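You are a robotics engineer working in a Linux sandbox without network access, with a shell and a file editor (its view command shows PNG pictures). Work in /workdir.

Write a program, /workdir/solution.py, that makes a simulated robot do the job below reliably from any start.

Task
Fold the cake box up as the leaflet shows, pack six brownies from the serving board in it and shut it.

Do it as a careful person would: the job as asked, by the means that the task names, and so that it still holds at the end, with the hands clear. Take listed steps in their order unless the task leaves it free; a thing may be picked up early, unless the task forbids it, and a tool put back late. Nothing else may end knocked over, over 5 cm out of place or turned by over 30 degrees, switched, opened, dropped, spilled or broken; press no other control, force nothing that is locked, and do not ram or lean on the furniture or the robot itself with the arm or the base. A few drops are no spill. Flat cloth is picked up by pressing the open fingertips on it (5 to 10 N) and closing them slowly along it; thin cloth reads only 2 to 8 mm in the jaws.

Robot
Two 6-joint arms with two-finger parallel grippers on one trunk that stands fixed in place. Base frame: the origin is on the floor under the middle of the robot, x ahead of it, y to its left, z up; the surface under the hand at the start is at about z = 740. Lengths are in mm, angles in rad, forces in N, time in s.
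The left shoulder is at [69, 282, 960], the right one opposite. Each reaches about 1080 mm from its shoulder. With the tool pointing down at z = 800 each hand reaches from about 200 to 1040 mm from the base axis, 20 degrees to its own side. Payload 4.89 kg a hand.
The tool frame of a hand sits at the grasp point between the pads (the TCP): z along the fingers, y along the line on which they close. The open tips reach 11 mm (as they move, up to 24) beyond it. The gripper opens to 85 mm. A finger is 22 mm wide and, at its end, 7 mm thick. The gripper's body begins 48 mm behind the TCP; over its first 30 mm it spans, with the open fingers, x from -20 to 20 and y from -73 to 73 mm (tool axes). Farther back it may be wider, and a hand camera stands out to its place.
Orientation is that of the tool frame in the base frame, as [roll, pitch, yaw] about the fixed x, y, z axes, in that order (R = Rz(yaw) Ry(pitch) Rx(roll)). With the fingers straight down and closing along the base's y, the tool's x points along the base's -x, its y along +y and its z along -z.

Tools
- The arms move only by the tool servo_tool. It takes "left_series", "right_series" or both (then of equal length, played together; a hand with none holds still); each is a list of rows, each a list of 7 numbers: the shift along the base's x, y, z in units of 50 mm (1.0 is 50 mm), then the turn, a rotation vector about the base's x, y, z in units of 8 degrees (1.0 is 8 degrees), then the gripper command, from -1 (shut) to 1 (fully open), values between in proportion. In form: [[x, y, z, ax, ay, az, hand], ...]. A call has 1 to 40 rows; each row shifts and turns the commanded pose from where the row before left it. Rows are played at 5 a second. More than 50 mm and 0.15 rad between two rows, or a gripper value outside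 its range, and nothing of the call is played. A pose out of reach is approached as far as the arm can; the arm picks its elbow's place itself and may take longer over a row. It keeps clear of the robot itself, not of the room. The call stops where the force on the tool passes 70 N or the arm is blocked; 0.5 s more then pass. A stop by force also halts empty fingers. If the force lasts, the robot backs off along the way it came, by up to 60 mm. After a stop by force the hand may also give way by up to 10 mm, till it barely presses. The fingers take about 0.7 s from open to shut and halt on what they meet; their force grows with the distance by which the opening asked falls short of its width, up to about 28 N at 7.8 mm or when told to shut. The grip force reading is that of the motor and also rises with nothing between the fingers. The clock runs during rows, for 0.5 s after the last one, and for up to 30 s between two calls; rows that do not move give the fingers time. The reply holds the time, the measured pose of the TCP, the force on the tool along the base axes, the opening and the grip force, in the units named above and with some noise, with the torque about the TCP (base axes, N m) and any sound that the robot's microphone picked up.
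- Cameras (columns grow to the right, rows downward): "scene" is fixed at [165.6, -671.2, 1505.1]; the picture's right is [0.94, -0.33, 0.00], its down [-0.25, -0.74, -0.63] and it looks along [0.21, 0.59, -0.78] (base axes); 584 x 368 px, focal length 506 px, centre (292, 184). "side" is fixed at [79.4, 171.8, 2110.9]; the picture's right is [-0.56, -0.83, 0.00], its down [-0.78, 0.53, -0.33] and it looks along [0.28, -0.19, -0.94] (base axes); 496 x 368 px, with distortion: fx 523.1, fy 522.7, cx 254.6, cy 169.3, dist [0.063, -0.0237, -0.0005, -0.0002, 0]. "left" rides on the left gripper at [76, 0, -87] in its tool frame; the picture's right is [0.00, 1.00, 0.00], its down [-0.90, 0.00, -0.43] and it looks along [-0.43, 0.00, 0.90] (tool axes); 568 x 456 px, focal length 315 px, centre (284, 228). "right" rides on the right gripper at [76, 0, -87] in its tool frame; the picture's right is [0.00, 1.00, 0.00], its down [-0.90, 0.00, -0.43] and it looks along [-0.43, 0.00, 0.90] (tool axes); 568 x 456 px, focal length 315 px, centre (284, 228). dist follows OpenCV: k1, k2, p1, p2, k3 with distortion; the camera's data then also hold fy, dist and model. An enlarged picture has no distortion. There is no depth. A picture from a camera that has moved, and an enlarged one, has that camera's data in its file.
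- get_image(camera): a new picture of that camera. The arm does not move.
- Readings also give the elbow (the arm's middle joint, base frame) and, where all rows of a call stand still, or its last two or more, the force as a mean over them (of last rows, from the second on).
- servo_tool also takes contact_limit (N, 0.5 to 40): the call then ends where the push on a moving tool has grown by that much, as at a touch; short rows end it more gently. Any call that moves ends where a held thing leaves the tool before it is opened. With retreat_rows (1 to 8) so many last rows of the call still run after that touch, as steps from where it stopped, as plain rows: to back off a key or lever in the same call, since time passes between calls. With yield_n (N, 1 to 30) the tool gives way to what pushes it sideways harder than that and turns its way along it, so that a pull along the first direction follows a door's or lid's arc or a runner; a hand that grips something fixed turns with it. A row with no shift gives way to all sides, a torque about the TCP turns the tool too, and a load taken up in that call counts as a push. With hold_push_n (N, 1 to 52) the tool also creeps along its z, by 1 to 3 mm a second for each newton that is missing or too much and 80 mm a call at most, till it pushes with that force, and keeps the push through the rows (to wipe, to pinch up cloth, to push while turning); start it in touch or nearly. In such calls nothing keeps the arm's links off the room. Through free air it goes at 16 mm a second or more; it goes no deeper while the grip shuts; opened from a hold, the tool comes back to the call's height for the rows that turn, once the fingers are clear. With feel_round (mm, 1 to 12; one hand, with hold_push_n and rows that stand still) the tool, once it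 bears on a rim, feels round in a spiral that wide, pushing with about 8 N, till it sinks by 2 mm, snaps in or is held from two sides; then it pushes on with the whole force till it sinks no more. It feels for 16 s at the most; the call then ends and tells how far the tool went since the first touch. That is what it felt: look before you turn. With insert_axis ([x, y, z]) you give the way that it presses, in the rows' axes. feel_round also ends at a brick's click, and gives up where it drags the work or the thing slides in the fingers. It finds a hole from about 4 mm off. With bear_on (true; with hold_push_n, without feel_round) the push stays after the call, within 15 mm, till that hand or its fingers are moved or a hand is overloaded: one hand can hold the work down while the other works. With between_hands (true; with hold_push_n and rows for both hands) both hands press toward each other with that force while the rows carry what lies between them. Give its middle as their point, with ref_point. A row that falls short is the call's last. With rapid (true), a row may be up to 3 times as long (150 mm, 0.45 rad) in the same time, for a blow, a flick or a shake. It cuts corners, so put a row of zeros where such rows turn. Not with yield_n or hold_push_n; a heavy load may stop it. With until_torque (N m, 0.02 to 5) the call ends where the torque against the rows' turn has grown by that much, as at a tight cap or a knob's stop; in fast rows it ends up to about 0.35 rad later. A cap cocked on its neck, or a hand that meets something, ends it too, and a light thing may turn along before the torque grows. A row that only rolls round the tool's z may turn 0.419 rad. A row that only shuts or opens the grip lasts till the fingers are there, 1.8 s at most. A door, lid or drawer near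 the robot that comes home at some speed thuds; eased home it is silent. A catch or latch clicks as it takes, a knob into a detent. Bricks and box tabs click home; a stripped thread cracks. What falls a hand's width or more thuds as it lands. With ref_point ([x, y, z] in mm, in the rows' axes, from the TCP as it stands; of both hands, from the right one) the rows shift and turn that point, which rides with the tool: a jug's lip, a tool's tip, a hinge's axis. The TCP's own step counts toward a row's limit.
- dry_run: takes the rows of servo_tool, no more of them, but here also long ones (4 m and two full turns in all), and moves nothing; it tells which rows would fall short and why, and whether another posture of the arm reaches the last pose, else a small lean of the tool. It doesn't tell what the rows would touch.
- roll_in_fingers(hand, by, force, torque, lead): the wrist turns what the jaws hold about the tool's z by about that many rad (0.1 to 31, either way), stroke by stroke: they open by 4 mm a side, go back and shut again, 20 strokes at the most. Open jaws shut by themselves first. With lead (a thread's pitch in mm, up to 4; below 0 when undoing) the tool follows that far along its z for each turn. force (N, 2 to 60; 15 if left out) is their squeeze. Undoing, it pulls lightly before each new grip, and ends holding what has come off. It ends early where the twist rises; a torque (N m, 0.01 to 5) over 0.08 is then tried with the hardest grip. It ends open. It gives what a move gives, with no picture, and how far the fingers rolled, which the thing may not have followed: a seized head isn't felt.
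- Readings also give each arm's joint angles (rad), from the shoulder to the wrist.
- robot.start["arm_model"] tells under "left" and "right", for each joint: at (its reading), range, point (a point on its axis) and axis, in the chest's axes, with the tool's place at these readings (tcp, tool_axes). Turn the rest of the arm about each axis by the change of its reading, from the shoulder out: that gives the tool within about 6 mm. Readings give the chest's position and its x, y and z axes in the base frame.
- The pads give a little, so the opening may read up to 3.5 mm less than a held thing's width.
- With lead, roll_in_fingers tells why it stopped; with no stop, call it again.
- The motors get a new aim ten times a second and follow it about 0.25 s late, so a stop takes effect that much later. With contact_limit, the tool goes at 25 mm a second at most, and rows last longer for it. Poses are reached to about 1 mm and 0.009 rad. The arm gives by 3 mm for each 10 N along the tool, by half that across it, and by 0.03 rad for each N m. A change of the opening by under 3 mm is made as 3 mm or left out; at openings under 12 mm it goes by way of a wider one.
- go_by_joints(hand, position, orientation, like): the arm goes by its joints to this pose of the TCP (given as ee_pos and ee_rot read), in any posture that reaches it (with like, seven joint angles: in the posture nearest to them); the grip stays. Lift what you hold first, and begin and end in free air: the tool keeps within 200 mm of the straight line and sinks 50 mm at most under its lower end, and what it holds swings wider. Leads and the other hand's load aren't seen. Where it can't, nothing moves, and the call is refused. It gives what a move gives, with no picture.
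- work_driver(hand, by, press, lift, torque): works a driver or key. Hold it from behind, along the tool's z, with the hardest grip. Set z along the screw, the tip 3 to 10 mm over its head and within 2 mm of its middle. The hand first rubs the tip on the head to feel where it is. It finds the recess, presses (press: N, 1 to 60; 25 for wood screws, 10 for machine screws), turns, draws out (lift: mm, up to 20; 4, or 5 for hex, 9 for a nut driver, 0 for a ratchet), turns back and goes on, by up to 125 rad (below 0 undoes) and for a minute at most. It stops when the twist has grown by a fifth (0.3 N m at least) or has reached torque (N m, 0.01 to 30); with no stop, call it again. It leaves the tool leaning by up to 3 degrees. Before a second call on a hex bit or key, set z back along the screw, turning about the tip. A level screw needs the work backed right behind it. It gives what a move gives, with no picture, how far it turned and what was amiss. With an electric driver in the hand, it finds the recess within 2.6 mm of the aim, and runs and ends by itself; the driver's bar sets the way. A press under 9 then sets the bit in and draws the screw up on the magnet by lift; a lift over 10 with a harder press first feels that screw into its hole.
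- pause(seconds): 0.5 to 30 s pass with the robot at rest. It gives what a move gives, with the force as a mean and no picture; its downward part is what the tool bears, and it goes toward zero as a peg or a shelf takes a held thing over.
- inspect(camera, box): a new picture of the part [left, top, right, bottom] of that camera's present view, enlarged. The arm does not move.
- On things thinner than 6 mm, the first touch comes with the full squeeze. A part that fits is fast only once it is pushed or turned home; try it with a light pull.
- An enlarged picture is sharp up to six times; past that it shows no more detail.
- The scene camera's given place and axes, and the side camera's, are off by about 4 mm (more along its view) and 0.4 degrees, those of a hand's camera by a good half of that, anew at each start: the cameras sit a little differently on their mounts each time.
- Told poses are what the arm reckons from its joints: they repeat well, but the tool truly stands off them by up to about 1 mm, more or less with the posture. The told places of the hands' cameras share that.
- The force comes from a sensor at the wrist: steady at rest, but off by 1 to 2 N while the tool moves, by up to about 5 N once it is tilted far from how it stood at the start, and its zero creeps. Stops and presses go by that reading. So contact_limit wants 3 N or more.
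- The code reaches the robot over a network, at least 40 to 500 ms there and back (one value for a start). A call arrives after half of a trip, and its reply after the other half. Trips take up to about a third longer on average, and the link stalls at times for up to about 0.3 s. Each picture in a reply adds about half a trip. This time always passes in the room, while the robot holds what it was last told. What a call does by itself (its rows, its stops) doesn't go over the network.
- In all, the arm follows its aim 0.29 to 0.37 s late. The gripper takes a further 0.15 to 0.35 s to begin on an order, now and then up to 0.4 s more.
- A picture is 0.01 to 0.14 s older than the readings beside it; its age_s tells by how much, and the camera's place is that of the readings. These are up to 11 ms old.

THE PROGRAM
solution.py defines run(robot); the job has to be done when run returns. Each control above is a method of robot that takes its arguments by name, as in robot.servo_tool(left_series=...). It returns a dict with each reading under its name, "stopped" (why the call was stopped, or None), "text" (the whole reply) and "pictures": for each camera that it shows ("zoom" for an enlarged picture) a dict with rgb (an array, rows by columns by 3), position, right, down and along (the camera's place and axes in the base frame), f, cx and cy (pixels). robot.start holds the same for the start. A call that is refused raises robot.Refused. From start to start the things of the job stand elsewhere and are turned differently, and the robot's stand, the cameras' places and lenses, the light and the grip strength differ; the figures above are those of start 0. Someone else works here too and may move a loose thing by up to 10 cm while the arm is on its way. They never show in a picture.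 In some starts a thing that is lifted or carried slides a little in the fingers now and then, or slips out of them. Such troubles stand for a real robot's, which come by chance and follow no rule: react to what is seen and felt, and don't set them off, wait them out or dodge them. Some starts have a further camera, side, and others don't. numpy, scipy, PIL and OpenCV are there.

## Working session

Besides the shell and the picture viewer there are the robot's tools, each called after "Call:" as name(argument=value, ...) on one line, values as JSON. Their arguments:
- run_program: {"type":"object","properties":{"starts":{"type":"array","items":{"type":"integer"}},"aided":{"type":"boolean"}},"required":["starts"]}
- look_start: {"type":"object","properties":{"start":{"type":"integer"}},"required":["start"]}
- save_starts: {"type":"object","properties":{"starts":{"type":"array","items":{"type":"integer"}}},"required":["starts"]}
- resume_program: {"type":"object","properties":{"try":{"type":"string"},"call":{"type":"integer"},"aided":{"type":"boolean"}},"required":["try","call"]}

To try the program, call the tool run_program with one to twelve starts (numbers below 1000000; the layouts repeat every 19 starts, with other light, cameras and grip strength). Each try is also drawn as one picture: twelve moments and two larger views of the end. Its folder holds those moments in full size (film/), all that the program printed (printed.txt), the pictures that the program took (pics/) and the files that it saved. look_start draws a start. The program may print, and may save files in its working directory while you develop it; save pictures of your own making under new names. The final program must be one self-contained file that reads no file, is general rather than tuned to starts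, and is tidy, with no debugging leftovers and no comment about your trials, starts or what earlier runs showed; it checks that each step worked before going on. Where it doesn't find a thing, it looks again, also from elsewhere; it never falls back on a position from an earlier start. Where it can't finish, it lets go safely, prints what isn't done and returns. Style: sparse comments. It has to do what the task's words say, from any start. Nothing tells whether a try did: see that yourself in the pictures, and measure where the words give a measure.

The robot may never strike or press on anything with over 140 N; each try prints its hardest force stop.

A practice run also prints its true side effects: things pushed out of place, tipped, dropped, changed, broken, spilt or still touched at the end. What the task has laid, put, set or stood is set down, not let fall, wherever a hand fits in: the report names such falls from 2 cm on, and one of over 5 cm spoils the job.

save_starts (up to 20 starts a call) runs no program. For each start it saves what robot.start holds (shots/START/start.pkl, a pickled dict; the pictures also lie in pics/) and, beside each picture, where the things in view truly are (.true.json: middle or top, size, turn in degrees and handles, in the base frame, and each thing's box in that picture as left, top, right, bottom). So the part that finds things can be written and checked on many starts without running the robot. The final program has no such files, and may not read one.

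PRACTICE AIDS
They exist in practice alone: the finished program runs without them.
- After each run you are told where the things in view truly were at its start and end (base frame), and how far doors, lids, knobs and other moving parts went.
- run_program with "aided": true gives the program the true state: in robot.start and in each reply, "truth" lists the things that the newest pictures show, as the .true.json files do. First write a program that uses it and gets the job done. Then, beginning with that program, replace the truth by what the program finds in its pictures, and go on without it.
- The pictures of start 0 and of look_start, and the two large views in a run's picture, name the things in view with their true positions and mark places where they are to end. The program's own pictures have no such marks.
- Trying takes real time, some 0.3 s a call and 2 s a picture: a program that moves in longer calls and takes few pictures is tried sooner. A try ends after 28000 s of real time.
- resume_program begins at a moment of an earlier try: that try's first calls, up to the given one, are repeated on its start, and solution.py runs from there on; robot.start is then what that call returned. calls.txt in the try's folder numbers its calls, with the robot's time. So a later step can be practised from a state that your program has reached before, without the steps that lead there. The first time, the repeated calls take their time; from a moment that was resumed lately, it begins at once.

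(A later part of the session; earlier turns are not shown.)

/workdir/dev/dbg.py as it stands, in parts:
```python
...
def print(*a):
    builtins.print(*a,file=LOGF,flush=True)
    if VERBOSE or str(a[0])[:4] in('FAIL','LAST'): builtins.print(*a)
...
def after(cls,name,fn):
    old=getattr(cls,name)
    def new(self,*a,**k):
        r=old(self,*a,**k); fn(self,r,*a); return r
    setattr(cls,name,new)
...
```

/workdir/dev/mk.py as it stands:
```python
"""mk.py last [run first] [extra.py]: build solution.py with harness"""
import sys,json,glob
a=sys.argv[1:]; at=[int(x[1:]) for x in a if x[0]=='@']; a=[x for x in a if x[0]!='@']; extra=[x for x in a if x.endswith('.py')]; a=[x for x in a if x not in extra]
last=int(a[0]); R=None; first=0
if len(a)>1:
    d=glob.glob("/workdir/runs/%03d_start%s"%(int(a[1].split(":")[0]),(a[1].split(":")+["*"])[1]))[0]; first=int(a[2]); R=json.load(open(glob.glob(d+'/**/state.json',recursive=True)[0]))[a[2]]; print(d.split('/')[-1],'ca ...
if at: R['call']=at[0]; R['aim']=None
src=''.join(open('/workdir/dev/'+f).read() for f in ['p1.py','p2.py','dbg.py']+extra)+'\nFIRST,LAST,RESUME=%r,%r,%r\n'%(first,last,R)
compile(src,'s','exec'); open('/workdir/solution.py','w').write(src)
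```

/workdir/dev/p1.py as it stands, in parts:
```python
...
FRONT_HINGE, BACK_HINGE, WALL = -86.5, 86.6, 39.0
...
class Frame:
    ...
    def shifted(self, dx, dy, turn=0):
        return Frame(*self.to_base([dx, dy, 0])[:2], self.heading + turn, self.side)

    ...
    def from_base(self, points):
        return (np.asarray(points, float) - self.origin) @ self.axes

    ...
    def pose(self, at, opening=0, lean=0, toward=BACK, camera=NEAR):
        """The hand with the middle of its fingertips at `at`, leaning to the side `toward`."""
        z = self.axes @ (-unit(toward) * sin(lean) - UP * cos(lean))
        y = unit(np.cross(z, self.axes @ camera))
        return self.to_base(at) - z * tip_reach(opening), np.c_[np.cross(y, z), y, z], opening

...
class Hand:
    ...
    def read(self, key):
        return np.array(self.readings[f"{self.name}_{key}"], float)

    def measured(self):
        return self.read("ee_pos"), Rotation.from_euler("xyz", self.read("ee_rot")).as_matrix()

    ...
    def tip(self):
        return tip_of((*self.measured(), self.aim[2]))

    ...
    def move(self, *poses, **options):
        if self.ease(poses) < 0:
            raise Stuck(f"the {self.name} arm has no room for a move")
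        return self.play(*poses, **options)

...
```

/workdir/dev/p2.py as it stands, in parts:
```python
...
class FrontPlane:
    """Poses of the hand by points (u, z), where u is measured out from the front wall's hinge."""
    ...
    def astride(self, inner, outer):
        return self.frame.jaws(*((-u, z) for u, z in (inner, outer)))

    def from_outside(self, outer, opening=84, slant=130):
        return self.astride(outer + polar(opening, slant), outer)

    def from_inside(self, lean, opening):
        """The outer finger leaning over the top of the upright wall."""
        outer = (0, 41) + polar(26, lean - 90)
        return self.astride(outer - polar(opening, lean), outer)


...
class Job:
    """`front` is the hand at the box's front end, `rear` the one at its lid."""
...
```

Call:
resume_program(try="150_start308", call=156, aided=true)

```text
start 308: the program ran to its end; ended at 407 s after 2 calls; force stops 0; side effects: brownie box is still touched; brownie box front is still touched; brownie box inner is still touched; picture: runs/157_start308/film.png
truly, at the start (base frame, mm): cake box middle [506.0, -78.0, 741.0], turned 174.0 degrees; brownie middle [724.0, 91.0, 759.0], turned -87.0 degrees; cake box inside top [506.0, -79.0, 743.0], turned 174.0 degrees; brownie middle [760.0, -195.0, 759.0], turned -81.0 degrees; brownie middle [735.0, 20.0, 759.0], turned -82.0 degrees; brownie middle [713.0, 162.0, 759.0], turned -80.0 degrees; brownie middle [738.0, -52.0, 759.0], turned -78.0 degrees; brownie middle [749.0, -124.0, 759.0], turned -85.0 degrees; snowman head middle [753.0, 413.0, 767.0], turned -90.0 degrees; cake box left back ear middle [596.0, -192.0, 741.0], turned to 0.0 degrees (shut 90.0, open 0.0); cake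 box left lid wing middle [577.0, -295.0, 741.0], turned to 0.0 degrees (shut 90.0, open 0.0); snowman body middle [753.0, 463.0, 766.0], turned -90.0 degrees; wafer roll middle [695.0, 485.0, 762.0], turned 0.0 degrees; cake box back wall middle [496.0, -183.0, 741.0], turned to -0.0 degrees (shut 90.0, open 0.0); cake box left side middle [607.0, -87.0, 741.0], turned to 0.0 degrees (shut 90.0, open 0.0); cake box lid middle [486.0, -284.0, 741.0], turned to 0.0 degrees (shut 90.0, open 0.0)
truly, at the end (base frame, mm): cake box middle [543.0, -31.0, 741.0], turned -171.0 degrees; brownie middle [724.0, 91.0, 759.0], turned -87.0 degrees; cake box inside top [543.0, -33.0, 743.0], turned -171.0 degrees; brownie middle [760.0, -195.0, 759.0], turned -81.0 degrees; brownie middle [735.0, 20.0, 759.0], turned -82.0 degrees; brownie middle [713.0, 162.0, 759.0], turned -80.0 degrees; brownie middle [738.0, -52.0, 759.0], turned -78.0 degrees; brownie middle [749.0, -124.0, 759.0], turned -85.0 degrees; cake box wall top middle [530.0, 50.0, 782.0], turned to 71.6 degrees (shut 90.0, open 0.0); cake box inner wall middle [533.0, 33.0, 770.0], turned to 59.5 degrees (shut 90.0, open 0.0); cake box front wall middle [529.0, 54.0, 761.0], turned to 90.8 degrees (shut 90.0, open 0.0); cake box back wall middle [560.0, -136.0, 741.0], turned to 0.5 degrees (shut 90.0, open 0.0); cake box right back ear middle [497.0, -127.0, 762.0], turned to 80.3 degrees (shut 90.0, open 0.0); cake box right front ear middle [472.0, 40.0, 762.0], turned to 94.8 degrees (shut 90.0, open 0.0); cake box left back ear middle [617.0, -108.0, 762.0], turned to 79.2 degrees (shut 90.0, open 0.0); cake box right side middle [461.0, -44.0, 761.0], turned to 86.5 degrees (shut 90.0, open 0.0)
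truly, parts that move: cake box left back ear turns from 90 (shut) to 0 (open) degrees: 0 at the start, 0 to 79.2 on the way, 79.2 at the end; cake box left lid wing turns from 90 (shut) to 0 (open) degrees: 0 at the start, 0 to 0 on the way, 0 at the end; cake box back wall turns from 90 (shut) to 0 (open) degrees: -0 at the start, -0 to 0.5 on the way, 0.5 at the end; cake box left side turns from 90 (shut) to 0 (open) degrees: 0 at the start, 0 to 0 on the way, 0 at the end; cake box lid turns from 90 (shut) to 0 (open) degrees: 0 at the start, 0 to 0 on the way, 0 at the end; cake box wall top turns from 90 (shut) to 0 (open) degrees: 63.6 at the start, 61.3 to 71.6 on the way, 71.6 at the end; cake box inner wall turns from 90 (shut) to 0 (open) degrees: 14 at the start, 14 to 59.9 on the way, 59.5 at the end; cake box front wall turns from 90 (shut) to 0 (open) degrees: 91.9 at the start, 90.8 to 91.9 on the way, 90.8 at the end
None [] 26.9 6.4 [-2.5, 10.4, 12.2]
[13.1 25.6]
{'wall top': 72, 'inner wall': 60, 'front wall': 91, 'back wall': 0, 'right back ear': 80, 'left front ear': 95, 'right front ear': 95, 'left back ear': 79, 'right side': 86}
```

Call:
resume_program(try="150_start308", call=157, aided=true)

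```text
start 308: the program ran to its end; ended at 410 s after 2 calls; force stops 0; side effects: brownie box is still touched; brownie box front is still touched; brownie box inner is still touched; picture: runs/158_start308/film.png
truly, at the start (base frame, mm): cake box middle [506.0, -78.0, 741.0], turned 174.0 degrees; brownie middle [724.0, 91.0, 759.0], turned -87.0 degrees; cake box inside top [506.0, -79.0, 743.0], turned 174.0 degrees; brownie middle [760.0, -195.0, 759.0], turned -81.0 degrees; brownie middle [735.0, 20.0, 759.0], turned -82.0 degrees; brownie middle [713.0, 162.0, 759.0], turned -80.0 degrees; brownie middle [738.0, -52.0, 759.0], turned -78.0 degrees; brownie middle [749.0, -124.0, 759.0], turned -85.0 degrees; snowman head middle [753.0, 413.0, 767.0], turned -90.0 degrees; cake box left back ear middle [596.0, -192.0, 741.0], turned to 0.0 degrees (shut 90.0, open 0.0); cake box left lid wing middle [577.0, -295.0, 741.0], turned to 0.0 degrees (shut 90.0, open 0.0); snowman body middle [753.0, 463.0, 766.0], turned -90.0 degrees; wafer roll middle [695.0, 485.0, 762.0], turned 0.0 degrees; cake box back wall middle [496.0, -183.0, 741.0], turned to -0.0 degrees (shut 90.0, open 0.0); cake box left side middle [607.0, -87.0, 741.0], turned to 0.0 degrees (shut 90.0, open 0.0); cake box lid middle [486.0, -284.0, 741.0], turned to 0.0 degrees (shut 90.0, open 0.0)
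truly, at the end (base frame, mm): cake box middle [543.0, -31.0, 741.0], turned -171.0 degrees; brownie middle [724.0, 91.0, 759.0], turned -87.0 degrees; cake box inside top [543.0, -33.0, 743.0], turned -171.0 degrees; brownie middle [760.0, -195.0, 759.0], turned -81.0 degrees; brownie middle [735.0, 20.0, 759.0], turned -82.0 degrees; brownie middle [713.0, 162.0, 759.0], turned -80.0 degrees; brownie middle [738.0, -52.0, 759.0], turned -78.0 degrees; brownie middle [749.0, -124.0, 759.0], turned -85.0 degrees; cake box wall top middle [530.0, 50.0, 780.0], turned to 89.7 degrees (shut 90.0, open 0.0); cake box inner wall middle [532.0, 37.0, 764.0], turned to 57.6 degrees (shut 90.0, open 0.0); cake box front wall middle [529.0, 54.0, 761.0], turned to 90.8 degrees (shut 90.0, open 0.0); cake box back wall middle [560.0, -136.0, 741.0], turned to 0.5 degrees (shut 90.0, open 0.0); cake box right front ear middle [473.0, 40.0, 761.0], turned to 93.2 degrees (shut 90.0, open 0.0); cake box right back ear middle [498.0, -127.0, 761.0], turned to 80.3 degrees (shut 90.0, open 0.0); cake box left back ear middle [616.0, -108.0, 761.0], turned to 79.2 degrees (shut 90.0, open 0.0); cake box right side middle [462.0, -44.0, 761.0], turned to 89.0 degrees (shut 90.0, open 0.0)
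truly, parts that move: cake box left back ear turns from 90 (shut) to 0 (open) degrees: 0 at the start, 0 to 79.2 on the way, 79.2 at the end; cake box left lid wing turns from 90 (shut) to 0 (open) degrees: 0 at the start, 0 to 0 on the way, 0 at the end; cake box back wall turns from 90 (shut) to 0 (open) degrees: -0 at the start, -0 to 0.5 on the way, 0.5 at the end; cake box left side turns from 90 (shut) to 0 (open) degrees: 0 at the start, 0 to 0 on the way, 0 at the end; cake box lid turns from 90 (shut) to 0 (open) degrees: 0 at the start, 0 to 0 on the way, 0 at the end; cake box wall top turns from 90 (shut) to 0 (open) degrees: 63.6 at the start, 61.3 to 89.7 on the way, 89.7 at the end; cake box inner wall turns from 90 (shut) to 0 (open) degrees: 14 at the start, 14 to 59.9 on the way, 57.6 at the end; cake box front wall turns from 90 (shut) to 0 (open) degrees: 91.9 at the start, 90.8 to 91.9 on the way, 90.8 at the end
None [] 29.6 7.7 [-3.2, 11.9, 7.5]
[11.7 15.3]
{'wall top': 90, 'inner wall': 58, 'front wall': 91, 'back wall': 0, 'right front ear': 93, 'left front ear': 93, 'right back ear': 80, 'left back ear': 79, 'right side': 89}
```

Call:
resume_program(try="150_start308", call=158, aided=true)

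```text
start 308: the program ran to its end; ended at 413 s after 2 calls; force stops 0; side effects: brownie box is still touched; brownie box front is still touched; brownie box roll is still touched; brownie box inner is still touched; picture: runs/159_start308/film.png
truly, at the start (base frame, mm): cake box middle [506.0, -78.0, 741.0], turned 174.0 degrees; brownie middle [724.0, 91.0, 759.0], turned -87.0 degrees; cake box inside top [506.0, -79.0, 743.0], turned 174.0 degrees; brownie middle [760.0, -195.0, 759.0], turned -81.0 degrees; brownie middle [735.0, 20.0, 759.0], turned -82.0 degrees; brownie middle [713.0, 162.0, 759.0], turned -80.0 degrees; brownie middle [738.0, -52.0, 759.0], turned -78.0 degrees; brownie middle [749.0, -124.0, 759.0], turned -85.0 degrees; snowman head middle [753.0, 413.0, 767.0], turned -90.0 degrees; cake box left back ear middle [596.0, -192.0, 741.0], turned to 0.0 degrees (shut 90.0, open 0.0); cake box left lid wing middle [577.0, -295.0, 741.0], turned to 0.0 degrees (shut 90.0, open 0.0); snowman body middle [753.0, 463.0, 766.0], turned -90.0 degrees; wafer roll middle [695.0, 485.0, 762.0], turned 0.0 degrees; cake box back wall middle [496.0, -183.0, 741.0], turned to -0.0 degrees (shut 90.0, open 0.0); cake box left side middle [607.0, -87.0, 741.0], turned to 0.0 degrees (shut 90.0, open 0.0); cake box lid middle [486.0, -284.0, 741.0], turned to 0.0 degrees (shut 90.0, open 0.0)
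truly, at the end (base frame, mm): cake box middle [543.0, -31.0, 741.0], turned -171.0 degrees; brownie middle [724.0, 91.0, 759.0], turned -87.0 degrees; cake box inside top [543.0, -33.0, 743.0], turned -171.0 degrees; brownie middle [760.0, -195.0, 759.0], turned -81.0 degrees; brownie middle [735.0, 20.0, 759.0], turned -82.0 degrees; brownie middle [713.0, 162.0, 759.0], turned -80.0 degrees; brownie middle [738.0, -52.0, 759.0], turned -78.0 degrees; brownie middle [749.0, -124.0, 759.0], turned -85.0 degrees; cake box inner wall middle [532.0, 40.0, 769.0], turned to 93.5 degrees (shut 90.0, open 0.0); cake box wall top middle [529.0, 53.0, 783.0], turned to 53.7 degrees (shut 90.0, open 0.0); cake box front wall middle [529.0, 55.0, 761.0], turned to 87.6 degrees (shut 90.0, open 0.0); cake box back wall middle [560.0, -136.0, 741.0], turned to 0.5 degrees (shut 90.0, open 0.0); cake box right front ear middle [473.0, 42.0, 762.0], turned to 89.3 degrees (shut 90.0, open 0.0); cake box right back ear middle [497.0, -127.0, 761.0], turned to 80.3 degrees (shut 90.0, open 0.0); cake box left back ear middle [616.0, -108.0, 761.0], turned to 79.2 degrees (shut 90.0, open 0.0); cake box right side middle [462.0, -44.0, 761.0], turned to 88.3 degrees (shut 90.0, open 0.0)
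truly, parts that move: cake box left back ear turns from 90 (shut) to 0 (open) degrees: 0 at the start, 0 to 79.2 on the way, 79.2 at the end; cake box left lid wing turns from 90 (shut) to 0 (open) degrees: 0 at the start, 0 to 0 on the way, 0 at the end; cake box back wall turns from 90 (shut) to 0 (open) degrees: -0 at the start, -0 to 0.5 on the way, 0.5 at the end; cake box left side turns from 90 (shut) to 0 (open) degrees: 0 at the start, 0 to 0 on the way, 0 at the end; cake box lid turns from 90 (shut) to 0 (open) degrees: 0 at the start, 0 to 0 on the way, 0 at the end; cake box wall top turns from 90 (shut) to 0 (open) degrees: 63.6 at the start, 53.7 to 89.7 on the way, 53.7 at the end; cake box inner wall turns from 90 (shut) to 0 (open) degrees: 14 at the start, 14 to 93.5 on the way, 93.5 at the end; cake box front wall turns from 90 (shut) to 0 (open) degrees: 91.9 at the start, 87.5 to 91.9 on the way, 87.6 at the end
None [] 35.5 19.4 [-0.2, 4.5, 4.5]
[ 7.4 13.8]
{'inner wall': 94, 'wall top': 54, 'front wall': 88, 'back wall': 0, 'right front ear': 89, 'left front ear': 89, 'right back ear': 80, 'left back ear': 79, 'right side': 88}
```

Call:
resume_program(try="150_start308", call=160, aided=true)

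```text
start 308: the program ran to its end; ended at 417 s after 2 calls; force stops 0; side effects: brownie box is still touched; brownie box front is still touched; brownie box inner is still touched; picture: runs/160_start308/film.png
truly, at the start (base frame, mm): cake box middle [506.0, -78.0, 741.0], turned 174.0 degrees; brownie middle [724.0, 91.0, 759.0], turned -87.0 degrees; cake box inside top [506.0, -79.0, 743.0], turned 174.0 degrees; brownie middle [760.0, -195.0, 759.0], turned -81.0 degrees; brownie middle [735.0, 20.0, 759.0], turned -82.0 degrees; brownie middle [713.0, 162.0, 759.0], turned -80.0 degrees; brownie middle [738.0, -52.0, 759.0], turned -78.0 degrees; brownie middle [749.0, -124.0, 759.0], turned -85.0 degrees; snowman head middle [753.0, 413.0, 767.0], turned -90.0 degrees; cake box left back ear middle [596.0, -192.0, 741.0], turned to 0.0 degrees (shut 90.0, open 0.0); cake box left lid wing middle [577.0, -295.0, 741.0], turned to 0.0 degrees (shut 90.0, open 0.0); snowman body middle [753.0, 463.0, 766.0], turned -90.0 degrees; wafer roll middle [695.0, 485.0, 762.0], turned 0.0 degrees; cake box back wall middle [496.0, -183.0, 741.0], turned to -0.0 degrees (shut 90.0, open 0.0); cake box left side middle [607.0, -87.0, 741.0], turned to 0.0 degrees (shut 90.0, open 0.0); cake box lid middle [486.0, -284.0, 741.0], turned to 0.0 degrees (shut 90.0, open 0.0)
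truly, at the end (base frame, mm): cake box middle [543.0, -31.0, 741.0], turned -171.0 degrees; brownie middle [724.0, 91.0, 759.0], turned -87.0 degrees; cake box inside top [543.0, -33.0, 743.0], turned -171.0 degrees; brownie middle [760.0, -195.0, 759.0], turned -81.0 degrees; brownie middle [735.0, 20.0, 759.0], turned -82.0 degrees; brownie middle [713.0, 162.0, 759.0], turned -80.0 degrees; brownie middle [738.0, -52.0, 759.0], turned -78.0 degrees; brownie middle [749.0, -124.0, 759.0], turned -85.0 degrees; cake box wall top middle [530.0, 50.0, 782.0], turned to 67.9 degrees (shut 90.0, open 0.0); cake box inner wall middle [531.0, 44.0, 764.0], turned to 102.4 degrees (shut 90.0, open 0.0); cake box front wall middle [529.0, 54.0, 761.0], turned to 90.7 degrees (shut 90.0, open 0.0); cake box back wall middle [560.0, -136.0, 741.0], turned to 0.6 degrees (shut 90.0, open 0.0); cake box right front ear middle [473.0, 41.0, 762.0], turned to 90.5 degrees (shut 90.0, open 0.0); cake box right back ear middle [497.0, -127.0, 761.0], turned to 80.3 degrees (shut 90.0, open 0.0); cake box left back ear middle [616.0, -108.0, 761.0], turned to 79.1 degrees (shut 90.0, open 0.0); cake box right side middle [462.0, -44.0, 761.0], turned to 88.3 degrees (shut 90.0, open 0.0)
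truly, parts that move: cake box left back ear turns from 90 (shut) to 0 (open) degrees: 0 at the start, 0 to 79.2 on the way, 79.1 at the end; cake box left lid wing turns from 90 (shut) to 0 (open) degrees: 0 at the start, 0 to 0 on the way, 0 at the end; cake box back wall turns from 90 (shut) to 0 (open) degrees: -0 at the start, -0 to 0.6 on the way, 0.6 at the end; cake box left side turns from 90 (shut) to 0 (open) degrees: 0 at the start, 0 to 0 on the way, 0 at the end; cake box lid turns from 90 (shut) to 0 (open) degrees: 0 at the start, 0 to 0 on the way, 0 at the end; cake box wall top turns from 90 (shut) to 0 (open) degrees: 63.6 at the start, 27.4 to 89.7 on the way, 67.9 at the end; cake box inner wall turns from 90 (shut) to 0 (open) degrees: 14 at the start, 14 to 122.3 on the way, 102.4 at the end; cake box front wall turns from 90 (shut) to 0 (open) degrees: 91.9 at the start, 87.5 to 91.9 on the way, 90.7 at the end
None [] 22.2 5.4 [-3.5, 8.5, 4.4]
[ 3.2 14.5]
{'wall top': 68, 'inner wall': 102, 'front wall': 91, 'back wall': 1, 'right front ear': 90, 'left front ear': 90, 'right back ear': 80, 'left back ear': 79, 'right side': 88}
```

```bash
cd /workdir && cat > dev/e_c.py <<'EOF'

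VERBOSE=True
def _log(h,r,*poses):
    j=JOB[0]; spy=h.robot
    if h is not j.front: return
    spy.get_image(camera='side'); spy.get_image(camera=j.rear.name)
    T=spy.T; g=lambda n:T.get('cake box '+n,{}).get('now',np.nan)
    print('tip',j.box.from_base(h.tip())[1:]-[FRONT_HINGE,0],'w%.0f/%.0f g%.0f'%(h.read('gripper_width'),h.aim[2],h.read('grasp_force')),'F',h.read('contact_force')@j.box.axes,'fw%.0f top%.0f in%.0f'%(g('front wall'),g('wall top'),g('inner wall')))
JOB=[]
after(Hand,'play',_log)
after(Job,'__init__',lambda j,r,*a:JOB.append(j))
def _roll(self):
    hand, plane = self.front, FrontPlane(self.box)
    hand.aim=plane.pose(-3.5, 19, 0, 30)
    for opening in (25, 20, 15, 10):
        hand.move(plane.from_inside(19, opening), step=1, rest=3)
    hand.move(plane.pose(-3.5, 22, 0, 10), step=1, rest=3)
    for z in (19,16,13):
        hand.move(plane.pose(-3.5, z, 0, 10), step=1, rest=3)
    hand.move(plane.pose(-3.5, 13, 0, 30), step=1, rest=3)
Job.roll_front=_roll
EOF
python dev/mk.py 3 150:308 3 e_c.py @163
```

```text
150_start308 call 133
```

Call:
resume_program(try="150_start308", call=163, aided=true)

```text
start 308: the program ran to its end; ended at 452 s after 29 calls; force stops 0; side effects: brownie box is still touched; picture: runs/161_start308/film.png
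truly, at the start (base frame, mm): cake box middle [506.0, -78.0, 741.0], turned 174.0 degrees; brownie middle [724.0, 91.0, 759.0], turned -87.0 degrees; cake box inside top [506.0, -79.0, 743.0], turned 174.0 degrees; brownie middle [760.0, -195.0, 759.0], turned -81.0 degrees; brownie middle [735.0, 20.0, 759.0], turned -82.0 degrees; brownie middle [713.0, 162.0, 759.0], turned -80.0 degrees; brownie middle [738.0, -52.0, 759.0], turned -78.0 degrees; brownie middle [749.0, -124.0, 759.0], turned -85.0 degrees; snowman head middle [753.0, 413.0, 767.0], turned -90.0 degrees; cake box left back ear middle [596.0, -192.0, 741.0], turned to 0.0 degrees (shut 90.0, open 0.0); cake box left lid wing middle [577.0, -295.0, 741.0], turned to 0.0 degrees (shut 90.0, open 0.0); snowman body middle [753.0, 463.0, 766.0], turned -90.0 degrees; wafer roll middle [695.0, 485.0, 762.0], turned 0.0 degrees; cake box back wall middle [496.0, -183.0, 741.0], turned to -0.0 degrees (shut 90.0, open 0.0); cake box left side middle [607.0, -87.0, 741.0], turned to 0.0 degrees (shut 90.0, open 0.0); cake box lid middle [486.0, -284.0, 741.0], turned to 0.0 degrees (shut 90.0, open 0.0)
truly, at the end (base frame, mm): cake box middle [543.0, -31.0, 741.0], turned -171.0 degrees; brownie middle [724.0, 91.0, 759.0], turned -87.0 degrees; cake box inside top [543.0, -33.0, 743.0], turned -171.0 degrees; brownie middle [760.0, -195.0, 759.0], turned -81.0 degrees; brownie middle [735.0, 20.0, 759.0], turned -82.0 degrees; brownie middle [713.0, 162.0, 759.0], turned -80.0 degrees; brownie middle [738.0, -52.0, 759.0], turned -78.0 degrees; brownie middle [749.0, -124.0, 759.0], turned -85.0 degrees; cake box wall top middle [529.0, 51.0, 782.0], turned to 72.8 degrees (shut 90.0, open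 0.0); cake box inner wall middle [530.0, 48.0, 763.0], turned to 105.7 degrees (shut 90.0, open 0.0); cake box front wall middle [529.0, 54.0, 761.0], turned to 89.6 degrees (shut 90.0, open 0.0); cake box back wall middle [560.0, -136.0, 742.0], turned to 0.9 degrees (shut 90.0, open 0.0); cake box right front ear middle [472.0, 42.0, 762.0], turned to 89.5 degrees (shut 90.0, open 0.0); cake box left front ear middle [587.0, 60.0, 762.0], turned to 89.5 degrees (shut 90.0, open 0.0); cake box right back ear middle [497.0, -127.0, 761.0], turned to 80.2 degrees (shut 90.0, open 0.0); cake box left back ear middle [616.0, -108.0, 761.0], turned to 79.1 degrees (shut 90.0, open 0.0)
truly, parts that move: cake box left back ear turns from 90 (shut) to 0 (open) degrees: 0 at the start, 0 to 79.1 on the way, 79.1 at the end; cake box left lid wing turns from 90 (shut) to 0 (open) degrees: 0 at the start, 0 to 0 on the way, 0 at the end; cake box back wall turns from 90 (shut) to 0 (open) degrees: -0 at the start, -0 to 0.9 on the way, 0.9 at the end; cake box left side turns from 90 (shut) to 0 (open) degrees: 0 at the start, 0 to 0 on the way, 0 at the end; cake box lid turns from 90 (shut) to 0 (open) degrees: 0 at the start, 0 to 0 on the way, 0 at the end; cake box wall top turns from 90 (shut) to 0 (open) degrees: 67.2 at the start, 67.2 to 74.1 on the way, 72.8 at the end; cake box inner wall turns from 90 (shut) to 0 (open) degrees: 80.3 at the start, 80.3 to 110.2 on the way, 105.7 at the end; cake box front wall turns from 90 (shut) to 0 (open) degrees: 86.2 at the start, 86.2 to 90.7 on the way, 89.6 at the end
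tip [ 5.2 14.7] w26/25 g5 F [-0.2 -9.5  4.6] fw91 top74 in90
tip [ 3.3 15.1] w22/20 g8 F [ 2.7 -8.7  4.8] fw91 top70 in100
tip [ 0.9 16. ] w18/15 g10 F [ 0.6 -6.9  4.5] fw91 top68 in110
tip [ 0.7 16.1] w16/10 g18 F [ 1.5 -0.1  3.4] fw91 top70 in110
  STOP 177 stopped in row 11 (left hand): the held thing left the tool; the commanded pose is now the measured one
tip [ 4.2 20.4] w9/10 g34 F [-1.7 -0.7 -6.7] fw90 top72 in108
tip [ 4.  19.6] w9/10 g34 F [-1.5 -1.1  0.7] fw90 top72 in108
tip [ 4.  19.6] w9/10 g34 F [-0.7 -0.9  4.9] fw90 top72 in108
tip [ 4.  19.5] w9/10 g34 F [ 1.1 -2.3 11.9] fw90 top72 in108
tip [ 4.3 13.7] w30/30 g0 F [0.6 0.  0.8] fw90 top73 in106
LAST 3 rolling the front wall call 192 t452 bw=1 fw=90 inw=106 Lbe=79 Lfe=90 Rbe=80 Rfe=90 wtop=73
```

```bash
cd /workdir && cat > dev/e_log.py <<'EOF'

VERBOSE=True
def _log(h,r,*poses):
    j=JOB[0]; spy=h.robot
    if h is not j.front: return
    spy.get_image(camera='side'); spy.get_image(camera=j.rear.name)
    T=spy.T; g=lambda n:T.get('cake box '+n,{}).get('now',np.nan)
    print('tip',np.round(j.box.from_base(h.tip())[1:]-[FRONT_HINGE,0]).astype(int),'w%.0f/%.0f g%.0f'%(h.read('gripper_width'),h.aim[2],h.read('grasp_force')),'F',np.round(h.read('contact_force')@j.box.axes)[1:].astype(int),'%.0f %.0f %.0f'%(g('front wall'),g('wall top'),g('inner wall')),'y',round(j.box.from_base(T['cake box']['centre'])[1]))
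JOB=[]
after(Hand,'play',_log)
after(Job,'__init__',lambda j,r,*a:JOB.append(j))
EOF
cat > dev/e_d.py <<'EOF'
def _roll(self):
    hand, plane = self.front, FrontPlane(self.box)
    hand.aim=plane.pose(-5, 90)
    for attempt in (1,):
            hand.move(plane.from_outside((85, 60), 84, 145), rest=3)
            for p in ((48, 9), (30, 11), (18, 19), (1, 27)): hand.move(plane.from_outside(p),step=5)
            hand.move(plane.from_outside((0, 33), 84, 124), step=5, rest=2)
            hand.move(plane.from_outside((0, 33), 42, 124), step=3, rest=3)
            for inner, z in (((-22, 55), 31), ((-24, 44), 27), ((-25, 33), 22), ((-25, 22), 19)):
                hand.move(plane.astride(inner, (0, z)), step=3, rest=3)
            lean = 19 + 3 * attempt
            hand.move(plane.from_inside(8, 31), step=1, rest=3)
            for opening in (30, 25, 20, 15, 10):
                hand.move(plane.from_inside(lean, opening), step=1, rest=3)
            hand.move(plane.from_inside(lean, 24), plane.pose(-3.5, 19, 0, 30), step=1, rest=3)
            hand.move(plane.pose(-3.5, 70, 0, 30), step=15)
Job.roll_front=_roll
EOF
python dev/mk.py 3 150:308 3 e_log.py e_d.py @167
```

```text
150_start308 call 133
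```

Call:
resume_program(try="150_start308", call=167, aided=true)

```text
start 308: the program ran to its end; ended at 481 s after 58 calls; force stops 0; side effects: brownie box is still touched; brownie box front is still touched; brownie box roll is still touched; brownie box inner is still touched; picture: runs/162_start308/film.png
truly, at the start (base frame, mm): cake box middle [506.0, -78.0, 741.0], turned 174.0 degrees; brownie middle [724.0, 91.0, 759.0], turned -87.0 degrees; cake box inside top [506.0, -79.0, 743.0], turned 174.0 degrees; brownie middle [760.0, -195.0, 759.0], turned -81.0 degrees; brownie middle [735.0, 20.0, 759.0], turned -82.0 degrees; brownie middle [713.0, 162.0, 759.0], turned -80.0 degrees; brownie middle [738.0, -52.0, 759.0], turned -78.0 degrees; brownie middle [749.0, -124.0, 759.0], turned -85.0 degrees; snowman head middle [753.0, 413.0, 767.0], turned -90.0 degrees; cake box left back ear middle [596.0, -192.0, 741.0], turned to 0.0 degrees (shut 90.0, open 0.0); cake box left lid wing middle [577.0, -295.0, 741.0], turned to 0.0 degrees (shut 90.0, open 0.0); snowman body middle [753.0, 463.0, 766.0], turned -90.0 degrees; wafer roll middle [695.0, 485.0, 762.0], turned 0.0 degrees; cake box back wall middle [496.0, -183.0, 741.0], turned to -0.0 degrees (shut 90.0, open 0.0); cake box left side middle [607.0, -87.0, 741.0], turned to 0.0 degrees (shut 90.0, open 0.0); cake box lid middle [486.0, -284.0, 741.0], turned to 0.0 degrees (shut 90.0, open 0.0)
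truly, at the end (base frame, mm): cake box middle [543.0, -30.0, 764.0], turned -171.0 degrees; brownie middle [724.0, 91.0, 759.0], turned -87.0 degrees; cake box inside top [543.0, -32.0, 765.0], turned -171.0 degrees; brownie middle [760.0, -195.0, 759.0], turned -81.0 degrees; brownie middle [735.0, 20.0, 759.0], turned -82.0 degrees; brownie middle [713.0, 162.0, 759.0], turned -80.0 degrees; brownie middle [738.0, -52.0, 759.0], turned -78.0 degrees; brownie middle [749.0, -124.0, 759.0], turned -85.0 degrees; cake box inner wall middle [530.0, 48.0, 827.0], turned to 103.8 degrees (shut 90.0, open 0.0); cake box wall top middle [527.0, 67.0, 827.0], turned to 19.4 degrees (shut 90.0, open 0.0); cake box front wall middle [529.0, 59.0, 806.0], turned to 52.4 degrees (shut 90.0, open 0.0); cake box back wall middle [559.0, -132.0, 741.0], turned to 15.8 degrees (shut 90.0, open 0.0); cake box right front ear middle [474.0, 36.0, 807.0], turned to 85.6 degrees (shut 90.0, open 0.0); cake box left front ear middle [588.0, 54.0, 807.0], turned to 85.6 degrees (shut 90.0, open 0.0); cake box right back ear middle [498.0, -128.0, 760.0], turned to 80.2 degrees (shut 90.0, open 0.0); cake box left back ear middle [617.0, -109.0, 760.0], turned to 79.1 degrees (shut 90.0, open 0.0)
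truly, parts that move: cake box left back ear turns from 90 (shut) to 0 (open) degrees: 0 at the start, 0 to 79.1 on the way, 79.1 at the end; cake box left lid wing turns from 90 (shut) to 0 (open) degrees: 0 at the start, 0 to 0 on the way, 0 at the end; cake box back wall turns from 90 (shut) to 0 (open) degrees: -0 at the start, -0 to 15.8 on the way, 15.8 at the end; cake box left side turns from 90 (shut) to 0 (open) degrees: 0 at the start, 0 to 87.5 on the way, 87.5 at the end; cake box lid turns from 90 (shut) to 0 (open) degrees: 0 at the start, 0 to 0 on the way, 0 at the end; cake box wall top turns from 90 (shut) to 0 (open) degrees: 67.2 at the start, 13.8 to 67.2 on the way, 19.4 at the end; cake box inner wall turns from 90 (shut) to 0 (open) degrees: 80.3 at the start, 64.5 to 112.4 on the way, 103.8 at the end; cake box front wall turns from 90 (shut) to 0 (open) degrees: 86.2 at the start, 52.1 to 87.4 on the way, 52.4 at the end
tip [-52  83] w84/84 g0 F [1 1] 52 52 67 y 1
tip [-22  41] w84/84 g0 F [1 1] 52 52 67 y 1
tip [-4 42] w84/84 g0 F [1 1] 52 52 67 y 1
tip [ 8 50] w84/84 g0 F [1 1] 52 52 67 y 1
tip [24 57] w85/84 g2 F [-2 -1] 81 52 66 y 1
tip [22 67] w84/84 g0 F [-1  0] 85 52 66 y 1
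tip [10 50] w42/42 g0 F [-1  2] 87 52 66 y 1
tip [ 9 42] w33/33 g1 F [-1  2] 86 52 66 y 1
tip [10 35] w30/29 g1 F [-2  2] 85 52 66 y 1
tip [11 27] w28/27 g1 F [-2  4] 86 59 68 y 1
tip [11 20] w25/25 g2 F [-5  4] 87 66 78 y 1
tip [10 13] w37/31 g18 F [-5  2] 84 25 100 y 1
tip [ 4 11] w36/30 g20 F [1 0] 86 28 108 y 1
tip [ 3 10] w36/25 g32 F [5 0] 85 26 111 y 1
tip [ 2 10] w36/20 g32 F [9 0] 85 25 112 y 0
tip [ 0 11] w36/15 g32 F [14 -2] 85 25 112 y -1
tip [-1 12] w36/10 g32 F [16 -2] 84 25 112 y -3
tip [ 4 15] w36/30 g21 F [ 5 -7] 76 14 111 y -3
tip [ 6 64] w37/30 g25 F [ 12 -12] 52 19 104 y 0
LAST 3 rolling the front wall call 225 t481 bw=16 fw=52 inw=104 Lbe=79 Lfe=86 Rbe=80 Rfe=86 wtop=19
```

```bash
cd /workdir && cat > dev/e_d.py <<'EOF'
def _roll(self):
    hand, plane = self.front, FrontPlane(self.box.shifted(0,DY))
    if RESUME['call']==149: hand.aim=plane.pose(25,100,0,64)
    hand.aim=(*hand.measured(),hand.aim[2])
    hand.move(plane.from_outside((85, 60), 84, 145), rest=3)
    hand.move(*map(plane.from_outside, ((48, 9), (30, 11), (18, 19), (1, 27))), plane.from_outside((0, 33), 84, 124), step=5, rest=2)
    hand.move(plane.from_outside((0, 33), 42, 124), step=3, rest=3)
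    for inner, z in (((-22, 55), 31), ((-24, 44), 27), ((-25, 33), 22), ((-25, 22), 19), ((-19, 19), 19)):
        hand.move(plane.astride(inner, (0, z)), step=3, rest=3)
    for opening in (25, 20, 15, 10):
        hand.move(plane.from_inside(19, opening), step=1, rest=3)
    hand.move(plane.from_inside(19, 24), plane.pose(-3.5, 19, 0, 30), step=1, rest=3)
    if hand.clicks<2:
        for opening in (25, 20, 15, 10):
            hand.move(plane.from_inside(19, opening), step=1, rest=3)
        hand.move(plane.pose(-3.5, 22, 0, 10),plane.pose(-3.5, 13, 0, 10), step=1, rest=3)
        hand.move(plane.pose(-3.5, 13, 0, 30), step=1, rest=3)
    hand.move(plane.pose(-3.5, 70, 0, 30), step=15)
    hand.move(plane.pose(-5, 70), rest=4)
    hand.move(plane.pose(-5, 30), step=3, contact_limit=20)
    hand.move(plane.pose(-5, 90), step=15)
Job.roll_front=_roll
DY=0
EOF
python dev/mk.py 3 150:308 3 e_log.py e_d.py @167
```

```text
150_start308 call 133
```

Call:
resume_program(try="150_start308", call=167, aided=true)

```text
start 308: the program ran to its end; ended at 503 s after 71 calls; force stops 0; side effects: brownie box is still touched; picture: runs/163_start308/film.png
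truly, at the start (base frame, mm): cake box middle [506.0, -78.0, 741.0], turned 174.0 degrees; brownie middle [724.0, 91.0, 759.0], turned -87.0 degrees; cake box inside top [506.0, -79.0, 743.0], turned 174.0 degrees; brownie middle [760.0, -195.0, 759.0], turned -81.0 degrees; brownie middle [735.0, 20.0, 759.0], turned -82.0 degrees; brownie middle [713.0, 162.0, 759.0], turned -80.0 degrees; brownie middle [738.0, -52.0, 759.0], turned -78.0 degrees; brownie middle [749.0, -124.0, 759.0], turned -85.0 degrees; snowman head middle [753.0, 413.0, 767.0], turned -90.0 degrees; cake box left back ear middle [596.0, -192.0, 741.0], turned to 0.0 degrees (shut 90.0, open 0.0); cake box left lid wing middle [577.0, -295.0, 741.0], turned to 0.0 degrees (shut 90.0, open 0.0); snowman body middle [753.0, 463.0, 766.0], turned -90.0 degrees; wafer roll middle [695.0, 485.0, 762.0], turned 0.0 degrees; cake box back wall middle [496.0, -183.0, 741.0], turned to -0.0 degrees (shut 90.0, open 0.0); cake box left side middle [607.0, -87.0, 741.0], turned to 0.0 degrees (shut 90.0, open 0.0); cake box lid middle [486.0, -284.0, 741.0], turned to 0.0 degrees (shut 90.0, open 0.0)
truly, at the end (base frame, mm): cake box middle [543.0, -31.0, 741.0], turned -171.0 degrees; cake box inside top [543.0, -32.0, 743.0], turned -171.0 degrees; brownie middle [760.0, -195.0, 759.0], turned -81.0 degrees; brownie middle [735.0, 20.0, 759.0], turned -82.0 degrees; brownie middle [713.0, 162.0, 759.0], turned -80.0 degrees; brownie middle [738.0, -52.0, 759.0], turned -78.0 degrees; brownie middle [749.0, -124.0, 759.0], turned -85.0 degrees; cake box back wall middle [560.0, -136.0, 742.0], turned to 0.8 degrees (shut 90.0, open 0.0); cake box right back ear middle [498.0, -126.0, 761.0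], turned to 80.2 degrees (shut 90.0, open 0.0); cake box left back ear middle [616.0, -108.0, 761.0], turned to 79.1 degrees (shut 90.0, open 0.0); cake box wall top middle [530.0, 52.0, 781.0], turned to 82.1 degrees (shut 90.0, open 0.0); cake box inner wall middle [531.0, 48.0, 762.0], turned to 96.8 degrees (shut 90.0, open 0.0); cake box front wall middle [529.0, 55.0, 761.0], turned to 89.3 degrees (shut 90.0, open 0.0); cake box right side middle [462.0, -44.0, 761.0], turned to 88.5 degrees (shut 90.0, open 0.0); cake box left side middle [624.0, -18.0, 761.0], turned to 88.5 degrees (shut 90.0, open 0.0); cake box right front ear middle [473.0, 42.0, 762.0], turned to 89.5 degrees (shut 90.0, open 0.0)
truly, parts that move: cake box left back ear turns from 90 (shut) to 0 (open) degrees: 0 at the start, 0 to 79.1 on the way, 79.1 at the end; cake box left lid wing turns from 90 (shut) to 0 (open) degrees: 0 at the start, 0 to 0 on the way, 0 at the end; cake box back wall turns from 90 (shut) to 0 (open) degrees: -0 at the start, -0 to 0.8 on the way, 0.8 at the end; cake box left side turns from 90 (shut) to 0 (open) degrees: 0 at the start, 0 to 88.5 on the way, 88.5 at the end; cake box lid turns from 90 (shut) to 0 (open) degrees: 0 at the start, 0 to 0 on the way, 0 at the end; cake box wall top turns from 90 (shut) to 0 (open) degrees: 67.2 at the start, 51.9 to 82.1 on the way, 82.1 at the end; cake box inner wall turns from 90 (shut) to 0 (open) degrees: 80.3 at the start, 64.5 to 113.4 on the way, 96.8 at the end; cake box front wall turns from 90 (shut) to 0 (open) degrees: 86.2 at the start, 52.2 to 90.7 on the way, 89.3 at the end
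tip [-50  84] w84/84 g0 F [1 1] 52 52 67 y 1
tip [24 68] w85/84 g2 F [-2  0] 89 52 66 y 1
tip [12 51] w42/42 g1 F [-1  2] 90 52 66 y 1
tip [11 43] w33/33 g1 F [-3  2] 90 52 66 y 1
tip [12 36] w30/29 g1 F [-2  2] 90 52 66 y 1
tip [12 28] w28/27 g2 F [-3  2] 90 55 67 y 1
tip [12 21] w25/25 g2 F [-5  3] 91 64 76 y 1
tip [ 9 19] w19/19 g3 F [-6  4] 91 68 90 y 1
tip [ 5 14] w26/25 g2 F [-3  4] 91 74 91 y 1
tip [ 3 14] w22/20 g6 F [-4  4] 91 70 102 y 1
tip [ 0 15] w17/15 g8 F [-4  4] 91 69 111 y 1
tip [ 0 15] w16/10 g19 F [ 5 -1] 91 66 113 y 1
tip [ 6 20] w30/30 g1 F [1 1] 87 68 82 y 1
tip [ 5 14] w25/25 g4 F [-6  5] 91 73 92 y 1
tip [ 2 14] w22/20 g6 F [-5  3] 91 70 102 y 1
tip [ 0 15] w17/15 g8 F [-5  4] 91 70 110 y 1
tip [ 0 15] w16/10 g17 F [1 0] 91 69 111 y 1
  STOP 220 stopped in row 11 (left hand): the held thing left the tool; the commanded pose is now the measured one
tip [ 4 21] w9/10 g34 F [-5 19] 90 71 109 y 1
tip [ 4 13] w30/30 g0 F [0 1] 90 72 107 y 1
tip [ 4 70] w30/30 g0 F [0 0] 90 72 106 y 1
tip [ 5 70] w0/0 g25 F [0 0] 90 72 106 y 1
   233 heard: click, click
tip [ 6 43] w0/0 g24 F [0 2] 89 82 97 y 1
tip [ 4 89] w0/0 g26 F [ 0 -1] 89 82 97 y 1
LAST 3 rolling the front wall call 238 t503 bw=1 fw=89 inw=97 Lbe=79 Ls=88 Rbe=80 Rs=88 wtop=82
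```

```bash
cd /workdir && python dev/mk.py 3 150:308 3 e_log.py e_d.py @149
```

```text
150_start308 call 133
```

Call:
resume_program(try="150_start308", call=149, aided=true)

```text
start 308: the program ran to its end; ended at 438 s after 52 calls; force stops 0; side effects: brownie box is still touched; picture: runs/164_start308/film.png
truly, at the start (base frame, mm): cake box middle [506.0, -78.0, 741.0], turned 174.0 degrees; brownie middle [724.0, 91.0, 759.0], turned -87.0 degrees; cake box inside top [506.0, -79.0, 743.0], turned 174.0 degrees; brownie middle [760.0, -195.0, 759.0], turned -81.0 degrees; brownie middle [735.0, 20.0, 759.0], turned -82.0 degrees; brownie middle [713.0, 162.0, 759.0], turned -80.0 degrees; brownie middle [738.0, -52.0, 759.0], turned -78.0 degrees; brownie middle [749.0, -124.0, 759.0], turned -85.0 degrees; snowman head middle [753.0, 413.0, 767.0], turned -90.0 degrees; cake box left back ear middle [596.0, -192.0, 741.0], turned to 0.0 degrees (shut 90.0, open 0.0); cake box left lid wing middle [577.0, -295.0, 741.0], turned to 0.0 degrees (shut 90.0, open 0.0); snowman body middle [753.0, 463.0, 766.0], turned -90.0 degrees; wafer roll middle [695.0, 485.0, 762.0], turned 0.0 degrees; cake box back wall middle [496.0, -183.0, 741.0], turned to -0.0 degrees (shut 90.0, open 0.0); cake box left side middle [607.0, -87.0, 741.0], turned to 0.0 degrees (shut 90.0, open 0.0); cake box lid middle [486.0, -284.0, 741.0], turned to 0.0 degrees (shut 90.0, open 0.0)
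truly, at the end (base frame, mm): cake box middle [543.0, -31.0, 741.0], turned -171.0 degrees; cake box inside top [543.0, -32.0, 743.0], turned -171.0 degrees; brownie middle [760.0, -195.0, 759.0], turned -81.0 degrees; brownie middle [735.0, 20.0, 759.0], turned -82.0 degrees; brownie middle [713.0, 162.0, 759.0], turned -80.0 degrees; brownie middle [738.0, -52.0, 759.0], turned -78.0 degrees; brownie middle [749.0, -124.0, 759.0], turned -85.0 degrees; cake box back wall middle [560.0, -136.0, 742.0], turned to 0.6 degrees (shut 90.0, open 0.0); cake box right back ear middle [497.0, -126.0, 761.0], turned to 80.2 degrees (shut 90.0, open 0.0); cake box left back ear middle [616.0, -107.0, 761.0], turned to 79.1 degrees (shut 90.0, open 0.0); cake box wall top middle [530.0, 52.0, 781.0], turned to 89.1 degrees (shut 90.0, open 0.0); cake box inner wall middle [530.0, 48.0, 761.0], turned to 89.8 degrees (shut 90.0, open 0.0); cake box front wall middle [529.0, 55.0, 761.0], turned to 89.2 degrees (shut 90.0, open 0.0); cake box right side middle [462.0, -44.0, 761.0], turned to 88.9 degrees (shut 90.0, open 0.0); cake box left side middle [624.0, -18.0, 761.0], turned to 89.1 degrees (shut 90.0, open 0.0); cake box right front ear middle [473.0, 43.0, 761.0], turned to 89.5 degrees (shut 90.0, open 0.0)
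truly, parts that move: cake box left back ear turns from 90 (shut) to 0 (open) degrees: 0 at the start, 0 to 79.2 on the way, 79.1 at the end; cake box left lid wing turns from 90 (shut) to 0 (open) degrees: 0 at the start, 0 to 0 on the way, 0 at the end; cake box back wall turns from 90 (shut) to 0 (open) degrees: -0 at the start, -0 to 0.6 on the way, 0.6 at the end; cake box left side turns from 90 (shut) to 0 (open) degrees: 0 at the start, 0 to 89.1 on the way, 89.1 at the end; cake box lid turns from 90 (shut) to 0 (open) degrees: 0 at the start, 0 to 0 on the way, 0 at the end; cake box right back ear turns from 90 (shut) to 0 (open) degrees: 80.3 at the start, 80.2 to 80.3 on the way, 80.2 at the end; cake box inner wall turns from 90 (shut) to 0 (open) degrees: 4.4 at the start, 4.4 to 110.5 on the way, 89.8 at the end; cake box wall top turns from 90 (shut) to 0 (open) degrees: 53.8 at the start, 53.1 to 98.6 on the way, 89.1 at the end
tip [-50  85] w85/84 g0 F [0 1] 27 54 4 y 1
tip [23 68] w85/84 g2 F [-1 -1] 87 54 4 y 1
tip [12 51] w42/42 g1 F [-2  1] 91 53 4 y 1
tip [11 44] w33/33 g1 F [-2  2] 90 53 4 y 1
tip [12 38] w30/29 g1 F [-2  4] 91 72 9 y 1
tip [13 33] w28/27 g3 F [-6 13] 91 80 22 y 1
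tip [13 24] w27/25 g7 F [-4 10] 91 99 29 y 1
tip [10 21] w20/19 g8 F [-5  6] 91 98 50 y 1
tip [ 7 16] w29/25 g14 F [0 7] 90 90 67 y 1
tip [ 4 17] w24/20 g15 F [0 8] 91 76 90 y 1
tip [ 1 17] w17/15 g8 F [0 7] 91 68 109 y 1
tip [ 0 18] w16/10 g19 F [4 6] 91 70 110 y 1
   187 heard: click, click
tip [ 5 21] w29/30 g0 F [0 1] 89 80 98 y 1
tip [ 5 72] w29/30 g0 F [-1  0] 89 80 98 y 1
tip [ 6 71] w0/0 g26 F [-1  0] 89 80 98 y 1
tip [ 7 42] w0/0 g27 F [0 3] 89 89 90 y 1
tip [ 4 90] w0/0 g26 F [0 0] 89 89 90 y 1
LAST 3 rolling the front wall call 201 t437 bw=1 fw=89 inw=90 Lbe=79 Ls=89 Rbe=80 Rs=89 wtop=89
```

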